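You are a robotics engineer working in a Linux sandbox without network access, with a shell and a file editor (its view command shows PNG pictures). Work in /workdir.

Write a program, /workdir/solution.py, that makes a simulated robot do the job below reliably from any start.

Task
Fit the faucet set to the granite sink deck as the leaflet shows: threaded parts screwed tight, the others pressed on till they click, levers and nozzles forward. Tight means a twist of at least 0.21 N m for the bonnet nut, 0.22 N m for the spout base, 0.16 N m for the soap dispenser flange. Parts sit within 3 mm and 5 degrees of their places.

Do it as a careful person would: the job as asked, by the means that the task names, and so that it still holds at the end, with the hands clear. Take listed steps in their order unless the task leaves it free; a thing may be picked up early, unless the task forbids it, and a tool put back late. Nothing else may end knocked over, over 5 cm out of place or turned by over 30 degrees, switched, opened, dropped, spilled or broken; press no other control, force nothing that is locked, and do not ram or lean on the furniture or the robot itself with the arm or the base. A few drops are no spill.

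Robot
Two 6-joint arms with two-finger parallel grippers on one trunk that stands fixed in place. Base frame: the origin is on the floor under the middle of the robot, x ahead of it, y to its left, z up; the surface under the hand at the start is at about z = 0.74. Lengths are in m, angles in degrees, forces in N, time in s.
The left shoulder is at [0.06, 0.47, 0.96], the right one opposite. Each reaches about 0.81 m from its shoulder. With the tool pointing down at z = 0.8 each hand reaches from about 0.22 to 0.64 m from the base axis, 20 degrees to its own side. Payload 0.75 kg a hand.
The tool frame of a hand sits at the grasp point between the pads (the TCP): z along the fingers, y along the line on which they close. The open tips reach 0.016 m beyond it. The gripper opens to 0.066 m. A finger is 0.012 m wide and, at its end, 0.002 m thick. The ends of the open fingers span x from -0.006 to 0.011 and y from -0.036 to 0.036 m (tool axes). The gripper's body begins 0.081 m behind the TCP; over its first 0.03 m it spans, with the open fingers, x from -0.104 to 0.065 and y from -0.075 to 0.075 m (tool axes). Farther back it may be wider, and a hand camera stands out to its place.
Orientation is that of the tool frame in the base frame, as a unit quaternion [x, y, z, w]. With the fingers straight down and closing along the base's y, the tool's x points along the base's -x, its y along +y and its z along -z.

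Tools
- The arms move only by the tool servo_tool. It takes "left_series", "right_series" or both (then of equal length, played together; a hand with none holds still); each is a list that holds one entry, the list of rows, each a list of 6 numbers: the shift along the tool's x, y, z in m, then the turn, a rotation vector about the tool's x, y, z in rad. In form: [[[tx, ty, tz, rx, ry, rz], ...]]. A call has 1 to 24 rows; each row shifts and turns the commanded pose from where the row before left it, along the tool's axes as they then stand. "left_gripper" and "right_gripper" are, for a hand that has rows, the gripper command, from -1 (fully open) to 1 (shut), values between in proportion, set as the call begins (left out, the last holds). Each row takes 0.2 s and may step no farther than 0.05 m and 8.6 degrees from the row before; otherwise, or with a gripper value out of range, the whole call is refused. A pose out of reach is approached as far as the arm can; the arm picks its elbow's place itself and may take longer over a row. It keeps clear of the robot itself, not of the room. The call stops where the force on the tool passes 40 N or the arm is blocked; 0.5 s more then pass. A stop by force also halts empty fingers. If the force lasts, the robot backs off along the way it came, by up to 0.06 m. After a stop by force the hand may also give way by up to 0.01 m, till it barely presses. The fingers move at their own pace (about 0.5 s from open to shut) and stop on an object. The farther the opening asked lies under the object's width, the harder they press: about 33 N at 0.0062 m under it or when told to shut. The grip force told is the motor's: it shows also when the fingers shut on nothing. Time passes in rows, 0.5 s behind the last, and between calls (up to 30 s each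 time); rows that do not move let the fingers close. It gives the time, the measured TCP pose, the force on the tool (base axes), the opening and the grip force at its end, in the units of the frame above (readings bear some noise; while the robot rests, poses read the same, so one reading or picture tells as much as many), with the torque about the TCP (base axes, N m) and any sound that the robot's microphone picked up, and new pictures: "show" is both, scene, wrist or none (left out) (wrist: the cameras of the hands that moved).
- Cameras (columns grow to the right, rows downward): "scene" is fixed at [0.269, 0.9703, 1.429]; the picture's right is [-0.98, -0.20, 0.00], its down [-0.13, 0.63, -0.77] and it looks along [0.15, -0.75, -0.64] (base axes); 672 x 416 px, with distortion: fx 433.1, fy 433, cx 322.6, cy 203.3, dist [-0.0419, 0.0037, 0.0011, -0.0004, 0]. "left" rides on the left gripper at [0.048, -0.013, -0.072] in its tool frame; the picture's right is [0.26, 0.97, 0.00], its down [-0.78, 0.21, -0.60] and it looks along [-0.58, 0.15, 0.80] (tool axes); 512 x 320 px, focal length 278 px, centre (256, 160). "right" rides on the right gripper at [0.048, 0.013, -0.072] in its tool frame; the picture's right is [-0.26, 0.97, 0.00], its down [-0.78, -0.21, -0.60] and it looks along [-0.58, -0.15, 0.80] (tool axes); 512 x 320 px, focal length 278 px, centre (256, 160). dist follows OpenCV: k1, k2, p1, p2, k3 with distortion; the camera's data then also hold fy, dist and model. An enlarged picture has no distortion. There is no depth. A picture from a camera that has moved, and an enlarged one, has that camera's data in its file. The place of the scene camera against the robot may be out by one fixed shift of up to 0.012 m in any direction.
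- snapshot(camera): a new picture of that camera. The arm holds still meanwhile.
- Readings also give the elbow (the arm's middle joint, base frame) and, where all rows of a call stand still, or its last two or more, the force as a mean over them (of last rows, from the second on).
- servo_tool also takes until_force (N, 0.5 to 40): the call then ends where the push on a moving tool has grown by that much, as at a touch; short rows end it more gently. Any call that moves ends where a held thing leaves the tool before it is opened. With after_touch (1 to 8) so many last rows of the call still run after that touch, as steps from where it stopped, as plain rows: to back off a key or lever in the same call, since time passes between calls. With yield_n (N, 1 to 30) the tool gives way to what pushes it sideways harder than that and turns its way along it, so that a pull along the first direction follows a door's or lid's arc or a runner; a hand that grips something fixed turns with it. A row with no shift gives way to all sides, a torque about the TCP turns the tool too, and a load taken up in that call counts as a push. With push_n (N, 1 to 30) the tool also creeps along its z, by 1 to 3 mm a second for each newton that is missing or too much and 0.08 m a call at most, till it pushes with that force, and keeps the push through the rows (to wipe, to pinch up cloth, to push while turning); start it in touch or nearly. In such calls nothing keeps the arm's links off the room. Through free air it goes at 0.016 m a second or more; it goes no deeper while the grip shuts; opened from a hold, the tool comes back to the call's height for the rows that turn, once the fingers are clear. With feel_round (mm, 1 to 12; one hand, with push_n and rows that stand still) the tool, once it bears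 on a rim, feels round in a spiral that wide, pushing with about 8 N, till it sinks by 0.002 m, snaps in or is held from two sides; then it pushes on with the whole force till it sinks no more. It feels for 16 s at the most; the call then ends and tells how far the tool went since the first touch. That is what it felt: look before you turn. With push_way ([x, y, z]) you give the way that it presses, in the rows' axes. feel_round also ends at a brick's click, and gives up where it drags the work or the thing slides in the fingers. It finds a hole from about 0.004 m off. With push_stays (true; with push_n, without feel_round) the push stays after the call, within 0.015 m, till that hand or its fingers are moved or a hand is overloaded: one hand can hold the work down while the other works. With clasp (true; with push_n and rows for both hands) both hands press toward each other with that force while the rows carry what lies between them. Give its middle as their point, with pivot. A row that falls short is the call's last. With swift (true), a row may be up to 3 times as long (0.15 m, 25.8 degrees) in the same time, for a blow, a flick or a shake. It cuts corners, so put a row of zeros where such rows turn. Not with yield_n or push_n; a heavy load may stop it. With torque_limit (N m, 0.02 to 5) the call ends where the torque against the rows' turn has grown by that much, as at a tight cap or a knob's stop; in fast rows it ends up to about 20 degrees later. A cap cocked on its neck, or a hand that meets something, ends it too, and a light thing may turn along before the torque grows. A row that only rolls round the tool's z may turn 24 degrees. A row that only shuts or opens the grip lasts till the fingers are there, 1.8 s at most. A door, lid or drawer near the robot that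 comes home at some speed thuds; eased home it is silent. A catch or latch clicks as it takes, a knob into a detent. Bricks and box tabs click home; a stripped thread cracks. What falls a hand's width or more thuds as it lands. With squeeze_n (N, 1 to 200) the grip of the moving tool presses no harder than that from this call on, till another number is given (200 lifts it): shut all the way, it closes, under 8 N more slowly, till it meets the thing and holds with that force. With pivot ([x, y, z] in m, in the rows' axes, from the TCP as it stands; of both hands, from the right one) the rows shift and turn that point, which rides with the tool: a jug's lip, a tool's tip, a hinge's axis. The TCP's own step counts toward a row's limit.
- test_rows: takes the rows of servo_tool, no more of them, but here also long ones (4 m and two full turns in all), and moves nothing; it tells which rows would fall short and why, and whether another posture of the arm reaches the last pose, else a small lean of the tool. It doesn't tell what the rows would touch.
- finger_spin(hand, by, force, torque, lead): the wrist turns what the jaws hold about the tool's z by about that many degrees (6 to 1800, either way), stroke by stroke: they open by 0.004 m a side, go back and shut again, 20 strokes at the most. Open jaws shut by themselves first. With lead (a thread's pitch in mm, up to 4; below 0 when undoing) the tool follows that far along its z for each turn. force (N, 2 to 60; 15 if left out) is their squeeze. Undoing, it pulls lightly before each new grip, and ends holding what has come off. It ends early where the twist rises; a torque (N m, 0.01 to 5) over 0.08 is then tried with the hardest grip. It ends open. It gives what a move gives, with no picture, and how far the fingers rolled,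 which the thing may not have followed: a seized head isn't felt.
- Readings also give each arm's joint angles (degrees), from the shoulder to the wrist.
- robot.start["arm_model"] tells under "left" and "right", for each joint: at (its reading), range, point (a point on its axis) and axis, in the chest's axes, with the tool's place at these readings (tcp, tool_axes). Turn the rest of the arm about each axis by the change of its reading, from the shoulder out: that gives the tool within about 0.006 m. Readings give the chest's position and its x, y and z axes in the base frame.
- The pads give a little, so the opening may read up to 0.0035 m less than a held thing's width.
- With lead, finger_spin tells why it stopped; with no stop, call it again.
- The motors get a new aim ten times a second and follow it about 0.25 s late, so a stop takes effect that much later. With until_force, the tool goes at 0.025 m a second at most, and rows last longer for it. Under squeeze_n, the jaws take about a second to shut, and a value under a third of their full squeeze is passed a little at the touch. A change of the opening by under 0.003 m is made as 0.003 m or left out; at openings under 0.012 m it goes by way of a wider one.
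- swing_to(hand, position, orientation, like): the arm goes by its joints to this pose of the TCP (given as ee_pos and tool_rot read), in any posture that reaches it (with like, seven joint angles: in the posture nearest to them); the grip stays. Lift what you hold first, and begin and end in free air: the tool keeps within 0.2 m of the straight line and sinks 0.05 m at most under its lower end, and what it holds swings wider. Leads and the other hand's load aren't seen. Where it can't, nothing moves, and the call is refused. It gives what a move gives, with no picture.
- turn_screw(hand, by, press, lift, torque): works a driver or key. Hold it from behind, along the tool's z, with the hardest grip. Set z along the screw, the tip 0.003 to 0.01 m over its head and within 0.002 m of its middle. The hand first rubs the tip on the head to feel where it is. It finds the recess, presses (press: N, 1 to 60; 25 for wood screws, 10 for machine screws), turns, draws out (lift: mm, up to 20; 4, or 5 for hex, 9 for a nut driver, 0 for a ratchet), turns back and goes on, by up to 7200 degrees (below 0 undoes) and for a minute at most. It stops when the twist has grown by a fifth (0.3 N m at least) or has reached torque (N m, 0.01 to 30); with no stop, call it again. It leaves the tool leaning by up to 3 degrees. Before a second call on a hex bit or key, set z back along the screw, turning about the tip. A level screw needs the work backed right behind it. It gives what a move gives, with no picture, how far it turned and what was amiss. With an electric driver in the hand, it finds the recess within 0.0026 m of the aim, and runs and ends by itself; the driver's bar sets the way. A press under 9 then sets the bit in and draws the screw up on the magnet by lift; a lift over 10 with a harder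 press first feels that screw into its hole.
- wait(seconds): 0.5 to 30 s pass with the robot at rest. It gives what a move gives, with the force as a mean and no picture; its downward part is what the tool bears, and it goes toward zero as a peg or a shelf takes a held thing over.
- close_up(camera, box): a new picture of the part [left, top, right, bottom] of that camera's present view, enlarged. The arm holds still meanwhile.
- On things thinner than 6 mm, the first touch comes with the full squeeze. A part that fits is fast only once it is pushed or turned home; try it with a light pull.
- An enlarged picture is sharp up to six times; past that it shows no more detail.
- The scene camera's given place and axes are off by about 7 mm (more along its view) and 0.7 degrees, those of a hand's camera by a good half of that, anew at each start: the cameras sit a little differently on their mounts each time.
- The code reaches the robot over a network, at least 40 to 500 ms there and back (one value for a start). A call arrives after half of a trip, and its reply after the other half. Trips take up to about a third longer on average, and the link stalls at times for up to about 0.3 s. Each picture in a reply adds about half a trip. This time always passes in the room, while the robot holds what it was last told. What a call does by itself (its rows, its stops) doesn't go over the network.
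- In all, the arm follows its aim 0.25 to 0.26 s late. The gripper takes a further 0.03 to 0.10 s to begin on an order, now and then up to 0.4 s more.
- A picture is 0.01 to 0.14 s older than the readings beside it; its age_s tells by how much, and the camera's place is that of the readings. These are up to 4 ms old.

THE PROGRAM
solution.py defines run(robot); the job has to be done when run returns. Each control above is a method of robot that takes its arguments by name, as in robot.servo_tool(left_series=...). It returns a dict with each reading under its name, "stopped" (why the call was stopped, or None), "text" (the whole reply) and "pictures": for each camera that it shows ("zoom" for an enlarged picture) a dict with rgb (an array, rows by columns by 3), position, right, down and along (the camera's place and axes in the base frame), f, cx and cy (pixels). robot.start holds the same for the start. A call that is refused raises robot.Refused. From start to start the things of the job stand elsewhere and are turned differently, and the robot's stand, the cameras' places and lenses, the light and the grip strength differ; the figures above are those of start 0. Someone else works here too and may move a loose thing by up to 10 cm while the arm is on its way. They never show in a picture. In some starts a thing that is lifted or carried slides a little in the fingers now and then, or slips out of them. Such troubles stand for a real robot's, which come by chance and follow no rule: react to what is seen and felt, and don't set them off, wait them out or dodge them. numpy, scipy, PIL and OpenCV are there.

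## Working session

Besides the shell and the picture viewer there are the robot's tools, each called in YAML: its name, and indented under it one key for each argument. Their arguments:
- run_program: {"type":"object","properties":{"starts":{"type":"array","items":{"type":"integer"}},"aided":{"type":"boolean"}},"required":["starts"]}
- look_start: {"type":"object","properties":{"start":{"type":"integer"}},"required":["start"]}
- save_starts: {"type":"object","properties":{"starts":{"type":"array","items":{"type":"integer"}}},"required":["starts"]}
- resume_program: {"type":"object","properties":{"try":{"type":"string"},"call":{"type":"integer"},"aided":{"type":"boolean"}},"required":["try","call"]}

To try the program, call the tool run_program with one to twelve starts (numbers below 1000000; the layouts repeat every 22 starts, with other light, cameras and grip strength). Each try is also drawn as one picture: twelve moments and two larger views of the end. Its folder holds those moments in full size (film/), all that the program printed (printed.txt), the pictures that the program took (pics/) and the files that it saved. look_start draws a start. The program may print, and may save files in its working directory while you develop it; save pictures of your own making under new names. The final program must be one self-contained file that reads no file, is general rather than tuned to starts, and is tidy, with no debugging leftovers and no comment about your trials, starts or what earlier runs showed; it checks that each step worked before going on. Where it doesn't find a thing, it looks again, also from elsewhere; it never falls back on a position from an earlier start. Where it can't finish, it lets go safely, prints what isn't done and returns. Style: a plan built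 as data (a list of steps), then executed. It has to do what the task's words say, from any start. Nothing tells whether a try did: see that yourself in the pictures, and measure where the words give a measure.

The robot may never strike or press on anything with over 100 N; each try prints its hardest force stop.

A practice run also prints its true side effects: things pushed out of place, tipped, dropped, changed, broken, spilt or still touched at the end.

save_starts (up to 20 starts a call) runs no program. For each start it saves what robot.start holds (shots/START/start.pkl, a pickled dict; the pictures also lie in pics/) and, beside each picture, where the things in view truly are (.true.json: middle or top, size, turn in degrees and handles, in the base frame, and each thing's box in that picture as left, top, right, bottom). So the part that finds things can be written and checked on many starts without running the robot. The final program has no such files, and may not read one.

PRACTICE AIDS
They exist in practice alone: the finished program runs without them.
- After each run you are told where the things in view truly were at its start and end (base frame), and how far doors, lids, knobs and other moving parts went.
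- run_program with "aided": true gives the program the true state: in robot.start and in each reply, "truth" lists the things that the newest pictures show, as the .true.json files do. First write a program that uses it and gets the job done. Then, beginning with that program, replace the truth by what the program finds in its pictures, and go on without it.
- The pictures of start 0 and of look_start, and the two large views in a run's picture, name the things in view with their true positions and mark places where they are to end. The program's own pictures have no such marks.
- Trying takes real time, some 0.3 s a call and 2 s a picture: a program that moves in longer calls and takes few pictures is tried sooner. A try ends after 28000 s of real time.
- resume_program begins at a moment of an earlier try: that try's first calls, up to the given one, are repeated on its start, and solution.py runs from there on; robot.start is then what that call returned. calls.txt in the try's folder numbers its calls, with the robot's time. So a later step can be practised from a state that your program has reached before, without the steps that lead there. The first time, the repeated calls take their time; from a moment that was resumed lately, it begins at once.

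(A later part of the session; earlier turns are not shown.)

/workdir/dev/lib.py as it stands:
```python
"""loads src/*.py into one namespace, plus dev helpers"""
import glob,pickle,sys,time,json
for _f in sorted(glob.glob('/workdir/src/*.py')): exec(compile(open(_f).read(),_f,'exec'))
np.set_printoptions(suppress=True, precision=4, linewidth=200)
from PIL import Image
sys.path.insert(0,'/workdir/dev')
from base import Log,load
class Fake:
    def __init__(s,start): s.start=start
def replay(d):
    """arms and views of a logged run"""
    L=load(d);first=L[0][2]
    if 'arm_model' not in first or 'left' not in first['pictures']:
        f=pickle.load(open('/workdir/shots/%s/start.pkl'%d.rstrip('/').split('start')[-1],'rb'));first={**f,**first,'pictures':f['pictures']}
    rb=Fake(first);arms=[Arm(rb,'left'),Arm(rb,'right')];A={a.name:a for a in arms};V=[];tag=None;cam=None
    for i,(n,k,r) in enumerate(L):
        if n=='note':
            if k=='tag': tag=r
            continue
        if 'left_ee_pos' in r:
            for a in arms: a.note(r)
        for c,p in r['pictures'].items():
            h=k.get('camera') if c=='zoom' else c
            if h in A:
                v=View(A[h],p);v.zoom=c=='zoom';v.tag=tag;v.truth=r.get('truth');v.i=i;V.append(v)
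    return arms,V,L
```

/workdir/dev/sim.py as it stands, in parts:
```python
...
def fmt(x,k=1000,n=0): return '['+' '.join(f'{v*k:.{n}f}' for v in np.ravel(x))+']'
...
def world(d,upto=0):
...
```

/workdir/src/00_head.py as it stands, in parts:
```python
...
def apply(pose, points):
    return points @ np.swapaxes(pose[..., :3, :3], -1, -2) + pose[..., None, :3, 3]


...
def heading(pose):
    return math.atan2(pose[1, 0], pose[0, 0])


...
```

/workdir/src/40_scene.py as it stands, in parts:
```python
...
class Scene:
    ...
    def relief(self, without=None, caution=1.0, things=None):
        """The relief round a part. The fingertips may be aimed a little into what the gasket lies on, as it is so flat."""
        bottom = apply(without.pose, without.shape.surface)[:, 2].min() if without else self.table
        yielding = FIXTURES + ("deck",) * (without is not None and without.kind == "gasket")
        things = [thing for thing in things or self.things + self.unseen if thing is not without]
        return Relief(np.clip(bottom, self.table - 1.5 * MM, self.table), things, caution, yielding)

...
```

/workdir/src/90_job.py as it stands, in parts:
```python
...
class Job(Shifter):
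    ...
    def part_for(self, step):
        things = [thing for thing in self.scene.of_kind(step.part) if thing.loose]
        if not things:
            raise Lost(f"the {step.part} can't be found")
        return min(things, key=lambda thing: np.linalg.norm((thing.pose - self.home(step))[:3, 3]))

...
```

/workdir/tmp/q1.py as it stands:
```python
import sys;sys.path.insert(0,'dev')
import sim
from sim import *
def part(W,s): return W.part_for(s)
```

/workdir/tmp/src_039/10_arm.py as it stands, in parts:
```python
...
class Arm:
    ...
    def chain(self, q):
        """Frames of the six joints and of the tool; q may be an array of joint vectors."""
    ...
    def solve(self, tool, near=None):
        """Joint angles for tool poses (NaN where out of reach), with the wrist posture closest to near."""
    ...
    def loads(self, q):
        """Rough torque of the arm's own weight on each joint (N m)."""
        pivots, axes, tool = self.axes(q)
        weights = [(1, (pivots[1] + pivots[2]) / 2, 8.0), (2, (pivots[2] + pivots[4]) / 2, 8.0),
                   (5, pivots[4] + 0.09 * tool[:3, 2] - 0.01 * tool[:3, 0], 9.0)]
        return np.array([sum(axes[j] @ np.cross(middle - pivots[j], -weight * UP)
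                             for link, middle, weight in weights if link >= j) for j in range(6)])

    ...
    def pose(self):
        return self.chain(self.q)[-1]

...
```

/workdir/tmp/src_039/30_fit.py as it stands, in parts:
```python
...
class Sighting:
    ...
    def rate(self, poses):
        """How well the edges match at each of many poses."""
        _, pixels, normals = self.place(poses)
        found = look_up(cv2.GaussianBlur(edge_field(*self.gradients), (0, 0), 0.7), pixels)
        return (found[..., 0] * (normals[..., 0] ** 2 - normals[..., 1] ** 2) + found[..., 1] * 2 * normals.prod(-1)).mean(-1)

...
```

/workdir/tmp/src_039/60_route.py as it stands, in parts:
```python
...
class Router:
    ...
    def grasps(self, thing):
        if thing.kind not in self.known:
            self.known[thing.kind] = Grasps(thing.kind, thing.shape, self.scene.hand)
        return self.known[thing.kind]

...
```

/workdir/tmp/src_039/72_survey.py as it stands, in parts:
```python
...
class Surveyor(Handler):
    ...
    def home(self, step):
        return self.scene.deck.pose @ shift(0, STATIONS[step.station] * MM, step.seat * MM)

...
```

```bash
cd /workdir
cat src/85_deck.py; cat tmp/q3.py | head -30; cat dev/sim.py
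```

```text
# ---------------------------------------------------------------- making room behind the deck

HANDLES = ("air gap body", "cap", "cover", "soap stud", "holder")
AWKWARD = 5.0
ASTRAY = 40 * MM


def swung(deck, side, distance):
    """The deck's pose once the foot on one side has come forward by a distance, while the other has stayed."""
    return about(deck @ shift(0, -side * DECK_FOOT), turn(2, side * np.sign(deck[0, 0]) * distance / (2 * DECK_FOOT))) @ deck


class Shifter(Fitter):
    """Slides the deck forward, end by end, when it keeps the hands from a part behind it, and back again later."""

    def __init__(self, robot):
        super().__init__(robot)
        self.deck_place, self.returns_left = None, 6

    def under(self, deck, things, margin):
        """The things that the deck would meet or cover at a pose."""
        return [thing for thing in things
                if (np.abs(apply(inverse(deck) @ thing.pose, thing.shape.sparse)) < [0.047 + margin, 0.244, 0.068]).all(1).any()]

    def fits(self, *decks):
        fixtures = self.scene.of_kind(*FIXTURES)
        return not any(self.under(deck, fixtures, 0.01) or abs(heading(inverse(self.deck_place) @ deck)) > 20 * DEG for deck in decks)

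    def on_deck_at(self, deck):
        return [thing.moved(deck @ inverse(self.scene.deck.pose)) for thing in self.scene.on_deck()]

    def pull_for(self, thing):
        """The side to pull first, and the deck's pose then and in the end, to get at a part; None if that is not called for."""
        scene, grasps, deck = self.scene, self.router.grasps(thing), self.scene.deck.pose

        def awkwardness(pose):
            relief = scene.relief(thing, things=scene.of_kind(*FIXTURES) + self.on_deck_at(pose))
            return min(grasps.rate(arm, thing.pose, relief, 2 * AWKWARD).min() for arm in self.arms)

        if thing.middle[0] < deck[0, 3] + 0.05 or awkwardness(deck) < AWKWARD:
            return None
        enough = awkwardness(shift(-0.25) @ deck) + 1
        if awkwardness(deck) <= enough:
            return None
        pulls = itertools.combinations_with_replacement(np.arange(0, 0.121, 0.02), 2)
        for (short, long), side in itertools.product(sorted(pulls, key=lambda pull: sum(pull) + 0.6 * pull[1])[1:], (1, -1)):
            halfway = swung(deck, side, long)
            end = swung(halfway, -side, short)
            if self.fits(halfway, end) and awkwardness(end) < enough:
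                return side, swung(halfway, side, 0.008), shift(-0.008) @ end
        return None

    def way_back(self):
        """The side to push and the deck's pose then, if it is astray and nothing lies behind it any more."""
        deck = self.scene.deck.pose
        behind = self.under(shift(0.08) @ self.deck_place, [thing for thing in self.scene.things if thing.is_part], 0.08)
        feet = np.array([[0, DECK_FOOT, 0], [0, -DECK_FOOT, 0]])
        astray = (apply(self.deck_place, feet) - apply(deck, feet))[:, 0]
        side = 1 - 2 * astray.argmax()
        back = swung(deck, side, -astray.max())
        if astray.max() < ASTRAY or not self.returns_left or not self.fits(back) or any(thing.middle[0] > deck[0, 3] for thing in behind):
            return None
        self.returns_left -= 1
        return side, back, back

    def drag(self, side, pose):
        """Takes the deck by a thing on one side, and swings it to a pose."""
        scene, deck = self.scene, self.scene.deck.pose
        handles = [thing for thing in scene.on_deck() if thing.kind in HANDLES and side * (inverse(deck) @ thing.pose)[1, 3] > 0]
        move, handle = min(((self.router.drag(handle, pose @ inverse(deck)), handle) for handle in handles), key=MERIT)
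        if move.cost >= HOPELESS:
            return False
        self.use(move.arm)
        self.follow_deck([self.look_at(handle, handle.pose @ move.grasp)], handle.middle)
        self.grab(handle, move)
        pivot, angle = scene.deck.pose @ shift(0, -side * DECK_FOOT), heading(inverse(deck) @ pose)
        motions = about(pivot, turn(2, np.linspace(0, angle, int(abs(angle) / (0.6 * DEG)) + 2)[1:]))
        self.arm.play(self.arm.through(motions @ self.arm.target))
        self.arm.learn_trim((1, 1, 0))
        self.arm.play([self.arm.goal], rest=4)
        lag = (self.arm.pose - self.arm.target)[:3, 3] * [1, 1, 0]
        scene.move_deck(shift(*lag) @ motions[-1])
        self.arm.trim = self.arm.trim * [0, 0, 1]
        self.arm.glide(shift(*lag) @ self.arm.target)
        self.let_go()
        return True

    def make_room(self, thing, steps):
        """Shifts the deck as far as it is needed to get at a part, after clearing away the parts in front of it."""
        scene = self.scene
        if self.deck_place is None:
            self.deck_place = scene.deck.pose
        shifting = self.pull_for(thing) or self.way_back()
        if not shifting:
            return False
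        side, halfway, end = shifting
        for _ in range(12):
            ahead = [other for other in scene.things if other.is_part and (other.middle - scene.deck.middle)[0] < 0]
            in_the_way = self.under(halfway, ahead, 0.018) + self.under(end, ahead, 0.018)
            if not in_the_way:
                break
            move = self.router.clear_away(in_the_way[0], [*self.on_deck_at(shift(-0.02) @ halfway), *self.on_deck_at(shift(-0.02) @ end)])
            if self.pick_up(in_the_way[0], move):
                self.set_down(move.pose)
        if in_the_way or not self.drag(side, halfway):
            return False
        self.survey(steps)
        return True
from q1 import *
def why(W,t,top=8,pose=None):
    g=W.router.grasps(t);hand=W.scene.hand;pose=t.pose if pose is None else pose
    rels={o:Relief(W.scene.table,[o],0) for o in W.scene.things if o is not t and np.linalg.norm(o.middle-pose[:3,3])<.35+o.shape.radius}
    for a in W.arms:
        tools=pose@g.poses;c=g.costs+posture_costs(a,tools);c[-tools[...,2,2]<math.cos(g.grips[0].steepest*DEG)]=np.inf;out=[]
        for i in np.argwhere(np.isfinite(c)):
            i=tuple(i);P=apply(tools[i],hand.points(g.grips[i[0]].gap));hit={}
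            for o,r in rels.items():
                d=r.maps[(hand.margins,*r.cells(P))]-P[:,2]
                if d.max()>0: k=d.argmax();hit[o.kind]=(int((d>0).sum()),fmt(hand.points(g.grips[i[0]].gap)[k]))
            low=(P[:,2].min()-W.scene.table)*1e3
            out.append((sum(v[0] for v in hit.values())+max(-3-low,0)*3,i[0],round(SPINS[i[1]]/DEG),round(PITCHES[i[2]]/DEG),round(c[i],1),fmt(tools[i][:3,2],1,2),round(low),hit))
        print(a.name,len(out))
        for o in sorted(out,key=lambda x:x[0])[:top]: print('  ',*o)
if __name__=='__main__':
    W=world(int(sys.argv[1]),int(sys.argv[2]));s=PLAN[int(sys.argv[2])];t=part(W,s);a=W.arms[0];print(t.kind,fmt(t.pose[:3,3]),"deck",fmt(W.scene.deck.pose[:3,3]),"leaflet",fmt(W.scene.of_kind("leaflet")[0].pose[:3,3]),"goal",fmt(W.home(s)[:3,3]));why(W,t,3);print("at goal");why(W,t,2,W.home(s))
"""offline kinematic robot for checking routes: python3 dev/sim.py START..."""
import sys;sys.path.insert(0,'/workdir/dev')
import lib,traceback
from lib import *
def fmt(x,k=1000,n=0): return '['+' '.join(f'{v*k:.{n}f}' for v in np.ravel(x))+']'
class Rb:
    class Refused(Exception): pass
    def __init__(s,start): s.start=start
N=dict(calls=0,rows=0,pics=0)
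class G: W=None
def play(self,path,rest=2,show='none',**o):
    self.reply=None
    if not len(path): return
    self.goal=path[-1]
    assert not np.isnan(path).any()
    self.read=self.goal;N['calls']+=1;N['rows']+=len(path)+rest;N['pics']+=show!='none';self.cut_short=False;self.aim_known=True
    bad=~((np.array(path)>self.limits[:,0]-5*DEG)&(np.array(path)<self.limits[:,1]+[5*DEG,1.5*DEG,5*DEG,5*DEG,5*DEG,5*DEG])).all()
    if bad: print('   LIMITS',np.degrees(path[-1]))
Arm.play=play
Arm.swing=lambda s,q:play(s,[q]) or True
Arm.view=lambda s:None
Arm.creep=lambda s,t:None
def fingers(s,gap,**o):
    s.set_gap(gap);s.gap=gap if gap>0.001 and abs(gap-.047)>1e-6 else G.W.pending
Arm.fingers=fingers
_sg=Arm.set_gap
def sg(s,g):
    _sg(s,g)
    if not G.W.load and g>0 and abs(g-.047)>1e-6: s.gap=g
Arm.set_gap=sg
class Sim(Job):
    log=[]
    def survey(s,steps):
        if s.failed: raise SystemExit
    def free_hand(s): s.failed=True
    def sight(s,t,v): pass
    def measure_hold(s): pass
    def follow_deck(s,*a): return np.eye(4)
    def look_at(s,thing,tool=None):
        super().look_at(thing,tool);v=s.arm.sample.with_gap(GRIP_OPEN);P=apply(thing.pose,thing.shape.sparse)
        vis=v.within(v.tool@inverse(s.arm.target)).shows(P,s.scene.around(thing.middle,thing)).mean()
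        if vis<.6: s.log.append(f'(look{vis:.1f})')
    def grab(s,thing,move):
        s.pending=move.grip.width*MM;s.log.append(('' if thing.kind==s.step.part else f'[{thing.kind}]')+f'{move.arm.name[0]}{move.cost:.0f}'+('' if move.final else '>'));super().grab(thing,move)
    def drag(s,side,pose):
        d=s.scene.deck.pose;r=super().drag(side,pose);s.log.append(f'(DRAG {side} {fmt((pose-d)[:2,3])} {heading(inverse(s.deck_place)@pose)/DEG:.0f} {r})');return r
    def line_up(self,step,goal):
        arm, mouth = self.arm, shift(z=self.headroom(step)) @ goal
        rim = apply(mouth, lathe((14, -8), (14, 0), (7, 0), sides=12)[0].reshape(-1, 3))
        t=self.lookout(self.places_near(mouth @ inverse(self.hold), (20, 35, 50, 65)), rim, margin=1);self.travel(t)
        v=arm.sample.with_gap(arm.gap);vis=v.within(v.tool@inverse(t)).shows(rim,[(self.load.shape,t@self.hold)]).mean()
        if vis<.5: self.log.append(f'(vis{vis:.1f})')
        # straight glide to the mouth must be free
        rel=self.scene.relief(self.load,.33);top=shift(z=.018)@mouth@inverse(self.hold)
        if step.ring or step.watched: return goal
        q=arm.goal;self.reach(top)
        if arm.goal is not q: self.log.append('(round)')
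        for h in np.linspace(self.headroom(step)+.018,0,12):
            T=shift(z=h)@goal@inverse(self.hold);arm.glide(T)
            if not arm.comfortable(arm.goal): self.log.append('(UNCOMF)');break
        return goal
    def enter(s,step,seat): return seat
    def sight_load(s,p):
        for a in s.arms:
            v=a.sample.with_gap(GRIP_OPEN);P=apply(s.arm.target@s.hold,s.load.shape.sparse)
            if a is not s.arm and (not a.comfortable(a.goal) or not v.within(v.tool@inverse(a.target)).shows(P).all()): s.log.append(f'(WATCH {v.within(v.tool@inverse(a.target)).shows(P).mean():.1f} {v.within(v.tool@inverse(a.target)).shows(P[P[:,2]<P[:,2].min()+.03],s.scene.around(p,s.load)).mean():.1f})')
    def fasten(s,step,seat):
        s.arm.glide(seat)
        if step.twist:
            lo,hi=s.stroke(shift(z=2*MM)@seat@s.hold)
            if hi-lo<100*DEG: s.log.append(f'(str{(hi-lo)/DEG:.0f})')
        th=s.load;s.let_go()
        if family(step.part) in TOPS:
            try:
                m=s.router.push_on(th);a=math.degrees(math.acos(-m.grasp[2,2]))
                if a>25: s.log.append(f'(top{a:.0f})')
            except Failed: s.log.append('(NOTOP)')
        return True
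    def check(s,step,thing):
        s.look_at(thing,s.arm.target)
        return 0,heading(inverse(s.home(step))@thing.pose) if family(step.part) in KEYED else 0
    def fit(s,step):
        s.log=[];t=time.time();s.step=step
        try: super().fit(step)
        except Exception as e:
            s.log.append('<'+' '.join(f.name for f in traceback.extract_tb(e.__traceback__)[1:])+'>')
            if not isinstance(e,Failed): traceback.print_exc()
            if SKIP:
                s.log.append(f'!!!! {e}');s.load=None;th=s.part_for(step);th.pose,th.loose=s.home(step),False
                s.arm.goal=s.arm.read=s.arm.solve(shift(0.22, 0.55 * s.arm.side, 1.12) @ hand_down(0, 0))
            else: raise
        finally:
            if len(s.log)>1 or time.time()-t>8 or int(s.log[0][1:])>9: print(f'{step.part}: {" ".join(s.log)} {time.time()-t:.0f}s',end='; ',flush=True)
SKIP=True
lib.print=lambda *a:None if 'fitted' in a[0] else print('\n  !!',*a)
def load_scene(W,d):
    W.scene.table,T=pickle.load(open(f'/workdir/runs/{d}/things.pkl','rb'))
    for k,p,l in T: W.scene.add(k,p,l)
    if not W.scene.of_kind('rails'): W.scene.add('rails',W.scene.of_kind('tray')[0].pose,True)
    W.scene.area=np.vstack([apply(t.pose,t.shape.sparse)[:,:2] for t in W.scene.things if t.kind!='sprayer'])
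def world(d,upto=0):
    if isinstance(d,int): d=D[d]
    n=int(d.split('start')[-1])%22
    W=G.W=Sim(Rb(pickle.load(open(f'/workdir/shots/{n if n<20 else 0}/start.pkl','rb'))),PLAN);W.failed=False
    load_scene(W,d)
    for W.arm in W.arms: W.park()
    for s in PLAN[:upto]:
        t=W.part_for(s);t.pose=W.home(s);t.loose=False
    W.to_do=W.to_do[upto:]
    return W
D=sorted([d.split('/')[-2] for d in glob.glob('/workdir/runs/03[12]_*/things.pkl')],key=lambda d:int(d.split('start')[1]))
if __name__=='__main__':
  for d in sys.argv[1:]:
    d,_,u=d.partition(':');W=world(int(d) if d.isdigit() else d,int(u or 0))
    print('\n==',d,end=' ');t=time.time()
    try: W.carry_out()
    except SystemExit: pass
    print(N['calls'],'calls',round(time.time()-t),'s');N.update(calls=0,rows=0,pics=0)
```

```bash
cd /workdir && cat > tmp/p4.py <<'E'
from q1 import *
def tau(a,tools,com):
    q=a.solve(tools);fr=a.chain(q);p=[f[...,:3,3] for f in fr[:6]];t=fr[-1]
    out=np.stack([np.cos(q[...,0]),np.sin(q[...,0]),0*q[...,0]],-1)
    r=lambda x:((x-a.shoulder)*out).sum(-1)
    return 8*r((p[1]+p[2])/2)+8*r((p[2]+p[4])/2)+9*r(p[4]+.09*t[...,:3,2]-.01*t[...,:3,0])+5*r(com)
for n in range(20):
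    W=world(n,19);s=PLAN[19];t=W.part_for(s);g=W.router.grasps(t);rel=W.scene.relief(t);home=W.home(s);C=np.array([[.037,0,.125]])
    print(n,fmt(t.pose[:2,3]),fmt(home[:2,3]),round(heading(home)/DEG),end=' ')
    for a in W.arms:
        c1=g.rate(a,t.pose,rel);c2=g.rate(a,home,rel);c=c1+c2
        if np.isinf(c.min()): print(a.name[0],'-',round(c1.min(),1),round(c2.min(),1),end=' | ');continue
        t1=tau(a,t.pose@g.poses,apply(t.pose,C)[0]);t2=tau(a,home@g.poses,apply(home,C)[0])
        for nm,cc in(('now',c),('tq',c+6*np.maximum(t1-12.5,0)+6*np.maximum(t2-12.5,0))):
            i=np.unravel_index(np.nan_to_num(cc,nan=np.inf).argmin(),c.shape)
            print(a.name[0],nm,'g%d s%d p%d c%.1f take %.1f seat %.1f'%(i[0],SPINS[i[1]]/DEG,PITCHES[i[2]]/DEG,c[i],t1[i],t2[i]),end=' | ')
        print('hi',np.round(c.min((1,2)),1),end='')
    print()
E
cd tmp && OMP_NUM_THREADS=1 python3 p4.py
```

```text
Traceback (most recent call last):
  File "/workdir/tmp/p4.py", line 1, in <module>
    from q1 import *
  File "/workdir/tmp/q1.py", line 2, in <module>
    import sim
ModuleNotFoundError: No module named 'sim'
```

```bash
cd /workdir && OMP_NUM_THREADS=1 python3 tmp/p4.py
```

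```text
0 [634 531] [612 146] 1 l now g0 s270 p45 c4.2 take 12.4 seat 13.3 | l tq g1 s270 p50 c4.4 take 12.4 seat 13.2 | hi [4.2 4.4 5.  6.1]r - inf inf | 
1 [722 431] [621 152] 179 l now g1 s119 p55 c10.5 take 13.3 seat 12.1 | l tq g1 s119 p55 c10.5 take 13.3 seat 12.1 | hi [11.4 10.5 11.8 12.6]r - inf inf | 
2 [614 344] [557 50] -179 l now g1 s95 p40 c3.1 take 11.7 seat 12.9 | l tq g1 s100 p50 c4.1 take 11.5 seat 12.5 | hi [3.2 3.1 4.  5. ]r - inf 3.2 | 
3 [611 516] [538 219] -174 l now g1 s90 p40 c3.0 take 12.0 seat 10.5 | l tq g1 s90 p40 c3.0 take 12.0 seat 10.5 | hi [3.5 3.  4.2 5.8]r - inf inf | 
4 [659 511] [553 206] -180 l now g1 s105 p40 c5.2 take 12.7 seat 10.7 | l tq g1 s110 p45 c6.0 take 12.6 seat 10.5 | hi [8.7 5.2 6.5 8.7]r - inf inf | 
5 [556 352] [505 49] 179 l now g1 s85 p35 c2.8 take 10.7 seat 12.3 | l tq g1 s85 p35 c2.8 take 10.7 seat 12.3 | hi [3.2 2.8 3.7 5.2]r - inf 1.8 | 
6 [576 335] [507 56] -180 l now g1 s85 p35 c2.7 take 11.2 seat 12.2 | l tq g1 s85 p35 c2.7 take 11.2 seat 12.2 | hi [3.2 2.7 3.7 5.1]r - inf 1.9 | 
7 [646 280] [594 -26] 179 l now g2 s105 p65 c7.5 take 11.8 seat 13.8 | l tq g3 s105 p70 c8.1 take 11.8 seat 13.8 | hi [8.9 8.  7.5 8. ]r - inf 2.7 | 
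8 [597 389] [553 92] -180 l now g1 s90 p40 c2.8 take 11.2 seat 12.4 | l tq g1 s90 p40 c2.8 take 11.2 seat 12.4 | hi [3.1 2.8 3.8 5.1]r - inf 4.3 | 
9 [689 432] [607 105] 180 l now g1 s115 p50 c7.9 take 12.9 seat 12.5 | l tq g1 s115 p50 c7.9 take 12.9 seat 12.5 | hi [10.2  7.9  8.7 10. ]r - inf inf | 
10 [628 436] [587 138] -179 l now g1 s95 p40 c3.1 take 12.1 seat 12.4 | l tq g1 s95 p40 c3.1 take 12.1 seat 12.4 | hi [3.4 3.1 4.1 5.8]r - inf inf | 
11 [675 534] [501 250] 177 l now g1 s270 p35 c2.9 take 12.4 seat 11.1 | l tq g1 s270 p35 c2.9 take 12.4 seat 11.1 | hi [3.6 2.9 4.2 7. ]r - inf inf | 
12 [586 294] [558 -47] 180 l now g2 s100 p59 c6.0 take 11.0 seat 13.7 | l tq g2 s100 p65 c6.4 take 11.0 seat 13.6 | hi [9.2 6.2 6.  6.6]r - inf 1.6 | 
13 [671 454] [618 130] -178 l now g1 s105 p40 c4.9 take 12.8 seat 12.9 | l tq g1 s110 p50 c6.1 take 12.5 seat 12.5 | hi [8.3 4.9 5.7 7.4]r - inf inf | 
14 [630 414] [530 83] 179 l now g1 s90 p40 c2.8 take 12.0 seat 12.1 | l tq g1 s90 p40 c2.8 take 12.0 seat 12.1 | hi [3.1 2.8 3.7 5. ]r - inf 3.0 | 
15 [597 412] [554 102] -180 l now g1 s90 p40 c2.8 take 11.5 seat 12.3 | l tq g1 s90 p40 c2.8 take 11.5 seat 12.3 | hi [3.2 2.8 3.8 5.1]r - inf 4.7 | 
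16 [595 386] [488 58] -179 l now g1 s85 p35 c2.7 take 11.5 seat 11.8 | l tq g1 s85 p35 c2.7 take 11.5 seat 11.8 | hi [3.2 2.7 3.7 5.2]r - inf 1.8 | 
17 [552 406] [507 108] -180 l now g1 s85 p35 c2.8 take 10.5 seat 11.5 | l tq g1 s85 p35 c2.8 take 10.5 seat 11.5 | hi [3.3 2.8 3.8 5.2]r - inf 3.2 | 
18 [611 346] [558 49] 179 l now g1 s95 p40 c3.3 take 11.3 seat 13.0 | l tq g1 s100 p50 c4.2 take 11.1 seat 12.6 | hi [3.3 3.3 4.  5.1]r - inf 3.1 | 
19 [670 284] [588 -5] 176 l now g2 s105 p59 c6.6 take 12.6 seat 13.6 | l tq g3 s105 p65 c7.2 take 12.5 seat 13.5 | hi [8.3 6.7 6.6 7.1]r - inf 2.7 | 
```

```bash
cd /workdir && cp -r src tmp/src_040 && cat dev/ed.py && cat src/72_survey.py && grep -n "def " src/20_view.py src/00_head.py && sed -n '/def within/,/^$/p;/def enlarged/,/^$/p' src/20_view.py
```

```text
def sub(f,a,b,n=1):
    s=open('/workdir/'+f).read();assert s.count(a)>=1,(f,a[:60]);assert n is None or s.count(a)==n,(f,a[:60],s.count(a));open('/workdir/'+f,'w').write(s.replace(a,b))
def between(f,a,b,new):
    s=open('/workdir/'+f).read();i=s.index(a);j=s.index(b,i+1) if b else len(s);open('/workdir/'+f,'w').write(s[:i]+new+s[j:])
# ---------------------------------------------------------------- surveying the table

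HEADROOM = 0.215
RECOGNISED = 0.27


class Surveyor(Handler):
    """Looks over the whole table, and finds the deck and the parts."""

    def home(self, step):
        return self.scene.deck.pose @ shift(0, STATIONS[step.station] * MM, step.seat * MM)

    def outlooks(self, arm, targets, tilts, sweep):
        """Tool poses high over the table from which the camera looks at the targets, as far as the arm can take them."""
        count = len(targets)
        tools, eyes, sights = self.cameras(arm, self.random.uniform(-sweep, sweep, count), self.random.uniform(*tilts, count))
        body = apply(tools, self.scene.hand.points(GRIP_OPEN))
        distance = (HEADROOM + 0.025 + eyes[:, 2] - body[..., 2].min(1)) / np.maximum(-sights[:, 2], 0.1)
        places = targets - distance[:, None] * sights - eyes
        tools = shift(*places.T) @ tools
        q, ahead = arm.solve(tools), body[..., 0] + places[:, :1]
        farthest = np.where(np.abs(places[:, 1] + 0.38) < 0.1, 0.78, 0.68)
        return tools[arm.comfortable(q) & (np.abs(q[:, 0]) < 100 * DEG) & (q[:, 2] < 145 * DEG) & (places[:, 1] * arm.side > -0.12)
                     & (distance < 0.62) & (ahead.max(1) < farthest) & (ahead.min(1) > 0.08)]

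    def viewpoints(self, arm, varied):
        """Tool poses that look steeply down on all of an arm's side; if varied, also slanting ones for the calibration."""
        grid = np.array(list(itertools.product(np.arange(0.24, 0.77, 0.04), np.arange(-0.08, 0.7, 0.04) * arm.side, [TABLE])))
        grid = grid[grid[:, 1] > -0.56]
        chosen = []
        for x, y, tilt in itertools.product((0.38, 0.58), (-0.03, 0.15, 0.33), (-25, 5, 30)) if varied else ():
            chosen += list(self.outlooks(arm, np.tile([x, y * arm.side, TABLE], (150, 1)), (tilt - 14, tilt + 14), 120)[:1])
        offered = np.concatenate([self.outlooks(arm, grid, (-60, 0), 180) for _ in range(6)])
        worth = np.array([arm.sample.within(arm.sample.tool @ inverse(tool)).shows(grid) * unit(tool[:3, 3] + 0.07 * UP - grid)[:, 2] ** 8
                          for tool in [*chosen, *offered]])
        seen, worth = 0.05 + worth[:len(chosen)].sum(0), worth[len(chosen):]
        for _ in range(9 if varied else 13):
            best = np.log(seen + worth).sum(1).argmax()
            chosen.append(offered[best])
            seen, worth[best] = seen + worth[best], 0
        return chosen

    def tour(self, varied=False):
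        """Views of the whole table from both hands."""
        views = []
        for arm in sorted(self.arms, key=lambda arm: arm is not self.arm):
            self.use(arm)
            arm.set_gap(GRIP_OPEN)
            relief = self.scene.relief()
            tools = [tool for tool in self.viewpoints(arm, varied) if self.clear(arm.solve(tool)[None], relief)]
            while tools:
                nearest = np.abs(arm.solve(np.array(tools)) - arm.goal).max(1).argmin()
                self.travel(tools.pop(nearest), show="wrist", rest=3)
                views.append(arm.view())
        return views

    def calibrate(self):
        """Finds the errors of the arms and the height of the table; returns the views taken and the points seen in them."""
        calibration, self.scene.table = Calibration(self.arms), TABLE + HEADROOM - 0.02
        for self.arm in self.arms:
            self.park()
        for _ in range(3):
            for view in self.tour(varied=True):
                calibration.add(view)
            if calibration.adjust():
                heights = calibration.points[:, 2] - DECK_HEIGHT
                self.scene.table = np.median(heights[np.abs(heights - TABLE) < 0.014])
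                return calibration.views, calibration.points
        raise Failed("the cameras can't be calibrated")

    def find_deck(self, overview, views):
        scene, deck = self.scene, self.scene.shapes["deck"]
        if not scene.things:
            scene.add("deck", np.eye(4))
            for kind, y in STATIONS.items():
                scene.add(kind, shift(y=y * MM))
        rough = [confirm(deck, pose, views, (3, 3, 1, 0.1, 0.1, 1))
                 for pose in overview.search(deck, turned(deck, shift(z=DECK_HEIGHT), math.pi), 3)]
        moved = max(rough, key=MERIT)[1] @ turn(2, [0, math.pi]) @ inverse(scene.deck.pose)
        merit, moved = max((confirm(scene.assembly(), pose, views, (2, 2, 1, 0.01, 0.01, 0.5), count=10) for pose in moved), key=MERIT)
        if merit < RECOGNISED:
            raise Lost("the deck can't be found")
        scene.move_deck(moved)
        scene.table = scene.deck.pose[2, 3] - DECK_HEIGHT

    def find_leaflet(self, points):
        """Puts a board through the feature points that rise behind the deck."""
        offsets = points - self.scene.deck.middle
        points = near = points[(np.abs(offsets - [0.25, 0, 0.13]) < [0.19, 0.4, 0.15]).all(1)]
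        for limit in (0.05, 0.02, 0.008, 0.004):
            if len(near) < 20:
                return
            middle = near.mean(0)
            normal = np.linalg.svd(near - middle, full_matrices=False)[2][2]
            near = points[np.abs((points - middle) @ normal) < limit]
        normal *= np.sign(normal[2])
        pose = shift(*middle) @ turn(2, math.atan2(-normal[1], -normal[0])) @ turn(1, -math.acos(normal[2]))
        across = np.percentile(apply(inverse(pose), near)[:, 1], [3, 97]).mean()
        self.scene.add("leaflet", pose @ shift((self.scene.table - middle[2]) / pose[2, 0], across), loose=True)

    def candidates(self, kind, overview, oddness):
        """Poses at which a kind of thing may be, each with how unusual it is."""
        shape, found = self.scene.shapes[kind], []
        if kind in ("tray", "stand"):
            return [(pose, 0) for pose in overview.search(shape, turned(shape, np.eye(4), math.pi), 3)]
        if family(kind) in SLOTS:
            holder, x, y, z = SLOTS[family(kind)]
            slots = [thing.pose @ turn(2, end) @ shift(-x * MM, side * MM, z * MM) for thing in self.scene.of_kind(holder)
                     for end in (0, math.pi) for side in {y, -y}]
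            found = [(slot @ turn(2, yaw * DEG), 0) for slot in slots for yaw in (range(-48, 49, 6) if kind == "spout" else [0])]
        for poses, odd in self.lying(kind) if oddness or not found else ():
            found += [(pose, odd) for pose in overview.search(shape, poses, 5)] if odd <= oddness else []
        return found

    def lying(self, kind):
        """For each way that a part can rest: its poses at all headings, and how unusual it is."""
        shape = self.scene.shapes[kind]
        for rest, oddness in rest_poses(kind, shape):
            period = 2 * math.pi if family(kind) in KEYED or abs(rest[2, 2]) < 0.99 else math.pi / 3 if kind == "nut" else 0
            yield turned(shape, rest, period), oddness

    def on_top(self, kind, overview):
        """Offers of the poses in which a part may have fallen on the deck, the tray or the stand."""
        scene, shape, offers = self.scene, self.scene.shapes[kind], []
        for top, (poses, _) in itertools.product(scene.of_kind("deck", "tray", "stand"), self.lying(kind)):
            height = top.pose[2, 3] + top.shape.high[2] - scene.table
            found = [Thing(kind, shape, pose) for pose in overview.search(shape, shift(z=height) @ poses, 60)]
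            found = [thing for thing in found if (np.abs(apply(inverse(top.pose), thing.middle[None])[0, :2]) < top.shape.high[:2]).all()]
            offers += [(kind, thing.pose, 2) for thing in found
                       if not any(thing.overlaps(other) for other in scene.on_deck() if other is not top)][:3]
        return offers

    def recognise(self, wanted, views, offers):
        """Adds the wanted kinds to the scene at the offered (kind, pose, oddness) that match best; returns those still wanted."""
        scene, rated = self.scene, []
        for kind, pose, oddness in offers:
            shape = scene.shapes[kind]
            others = scene.around(apply(pose, shape.middle[None])[0])
            lean = 0.05 if pose[2, 2] > 0.999 and kind != "spout" else 1.5
            fits = [confirm(shape, pose, views, (2.5, 2.5, 1, lean, lean, 4), others)]
            if kind == "sprayer" and fits[0][0] > 0.17:
                fits += [confirm(shape, rolled, views, (3, 3, 1, 6, 6, 4), others) for rolled in fits[0][1] @ turn(2, SPINS[::6])]
            merit, pose = max(fits, key=MERIT)
            thing, holders = Thing(kind, shape, pose, True), ["tray", "stand"] if oddness > 1 else SLOTS.get(family(kind), [])[:1]
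            gain = merit - 0.03 * oddness - RECOGNISED
            if gain > 0:
                rivals = [other for other in scene.things if other.kind not in holders and (other.loose or oddness < 2)]
                rated.append((gain - sum(0.2 if other.kind == "leaflet" else 1 for other in rivals if thing.overlaps(other)), thing))
        places = []
        for gain, thing in sorted(rated, key=MERIT, reverse=True):
            place = next((place for place in places if thing.overlaps(next(iter(place.values()))[1])), None)
            if place is not None:
                place.setdefault(thing.kind, (gain, thing))
            elif gain > 0:
                places.append({thing.kind: (gain, thing)})
        gains = np.reshape([max(place.get(kind, [0])[0], 0) for kind in wanted for place in places], (len(wanted), len(places)))
        chosen = {row: places[column][wanted[row]][1] for row, column in zip(*linear_sum_assignment(gains, maximize=True)) if gains[row, column]}
        scene.things += chosen.values()
        return [kind for row, kind in enumerate(wanted) if row not in chosen]

    def on_station(self, step):
        """Offers of the poses in which a part may have been left on its station."""
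        yaws = SPINS[::3] if family(step.part) in KEYED else SPINS[:12:3] if step.part == "nut" else [0]
        poses = [shift(z=rise * MM) @ turn(2, yaw) for rise in np.arange(0, step.entry - step.seat + 4, 4) for yaw in yaws]
        if step.ring:
            poses += [shift(z=(step.entry + 1) * MM) @ turn(2, yaw) @ shift(-12 * MM) @ turn(1, tilt * DEG) @ shift(14 * MM)
                      for yaw in SPINS[::6] for tilt in (15, 22, 29, 36)]
        return [(step.part, self.home(step) @ pose, 2) for pose in poses]

    def find_all(self, views, steps, points=None):
        """Finds the deck, the tray, the stand and the parts for the steps anew; returns the kinds that it could not find."""
        scene, overview, parts = self.scene, Overview(views, self.scene.table), [step.part for step in steps]
        known = [thing for thing in scene.things + scene.unseen if thing.is_part]
        earlier = [(thing.kind, thing.pose, 0) for thing in known]
        scene.things = [thing for thing in scene.things if not thing.loose or thing.kind == "leaflet"]
        scene.unseen = known
        self.find_deck(overview, views)
        if points is not None:
            self.find_leaflet(points)
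        self.recognise(["tray", "stand"], views, [(kind, *offer) for kind in ("tray", "stand") for offer in self.candidates(kind, overview, 0)])
        overview.blot_out([thing for thing in scene.things if thing.shape.radius > 0.1])
        parts = self.recognise(parts, views, [offer for offer in earlier if offer[0] != steps[0].part])
        for oddness in (1,) if earlier else (0, 1):
            offers = [(kind, *offer) for kind in sorted(set(parts)) for offer in self.candidates(kind, overview, oddness)]
            offers += [offer for offer in earlier + self.on_station(steps[0]) if offer[0] in parts] if earlier else []
            parts = self.recognise(parts, views, offers)
        if earlier and steps[0].part in parts:
            parts = self.recognise(parts, views, self.on_top(steps[0].part, Overview(views, scene.table)))
        scene.things += [Thing("rails", scene.shapes["rails"], thing.pose, True) for thing in scene.of_kind("tray")]
        scene.unseen = [thing for thing in known if thing.kind in parts and not any(map(thing.overlaps, scene.of_kind(thing.kind)))]
        return parts

    def survey(self, steps):
        """Looks over the table, and again from other places while a part for the steps is missing."""
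        scene = self.scene
        views, points = (self.tour(), None) if scene.things else self.calibrate()
        for _ in range(2):
            if not self.find_all(views, steps, points):
                break
            views, points = views + self.tour(), None
        else:
            self.find_all(views, steps)
        if scene.area is None:
            scene.area = np.vstack([apply(thing.pose, thing.shape.sparse)[:, :2] for thing in scene.things if thing.kind != "sprayer"])
src/20_view.py:16:    def __init__(self, arm, picture):
src/20_view.py:28:    def locate(self):
src/20_view.py:35:    def project(self, points):
src/20_view.py:41:    def rays(self, pixels):
src/20_view.py:45:    def within(self, frame):
src/20_view.py:52:    def with_gap(self, gap):
src/20_view.py:60:    def enlarged(self, points):
src/20_view.py:70:    def free_of_fingers(self):
src/20_view.py:79:    def shows(self, points, others=()):
src/20_view.py:91:    def sensitivity(self):
src/20_view.py:102:    def __init__(self, arms):
src/20_view.py:107:    def add(self, view):
src/20_view.py:126:    def tracks(self):
src/20_view.py:137:    def adjust(self, rounds=40):
src/20_view.py:148:        def per_point(values):
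src/00_head.py:38:def turn(axis, angle):
src/00_head.py:49:def shift(x=0.0, y=0.0, z=0.0):
src/00_head.py:56:def from_step(step):
src/00_head.py:64:def to_step(pose):
src/00_head.py:68:def inverse(pose):
src/00_head.py:72:def about(frame, motion):
src/00_head.py:77:def apply(pose, points):
src/00_head.py:81:def unit(vectors):
src/00_head.py:85:def thinned(points, spacing):
src/00_head.py:89:def wrap(angle, period=2 * math.pi):
src/00_head.py:93:def heading(pose):
src/00_head.py:97:def angle_between(a, b):
src/00_head.py:101:def hand_down(yaw, tilt):
    def within(self, frame):
        """This view with its camera placed in another frame."""
        moved = copy.copy(self)
        moved.pose = inverse(frame) @ self.pose
        moved.eye = moved.pose[:3, 3]
        return moved

    def enlarged(self, points):
        """A close-up of the points, taken from the same place."""
        pixels = np.clip(self.project(points)[0], 0, self.size)
        half = np.maximum(np.ptp(pixels, axis=0) / self.size * 0.55 + 0.03, 1 / 12).max() * self.size
        if half[0] > 0.36 * self.size[0]:
            return self
        middle = np.clip((pixels.min(0) + pixels.max(0)) / 2, half, self.size - half)
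        box = np.rint(np.r_[middle - half, middle + half]).astype(int).tolist()
        return View(self.arm, self.arm.robot.close_up(camera=self.arm.name, box=box)["pictures"]["zoom"])
```

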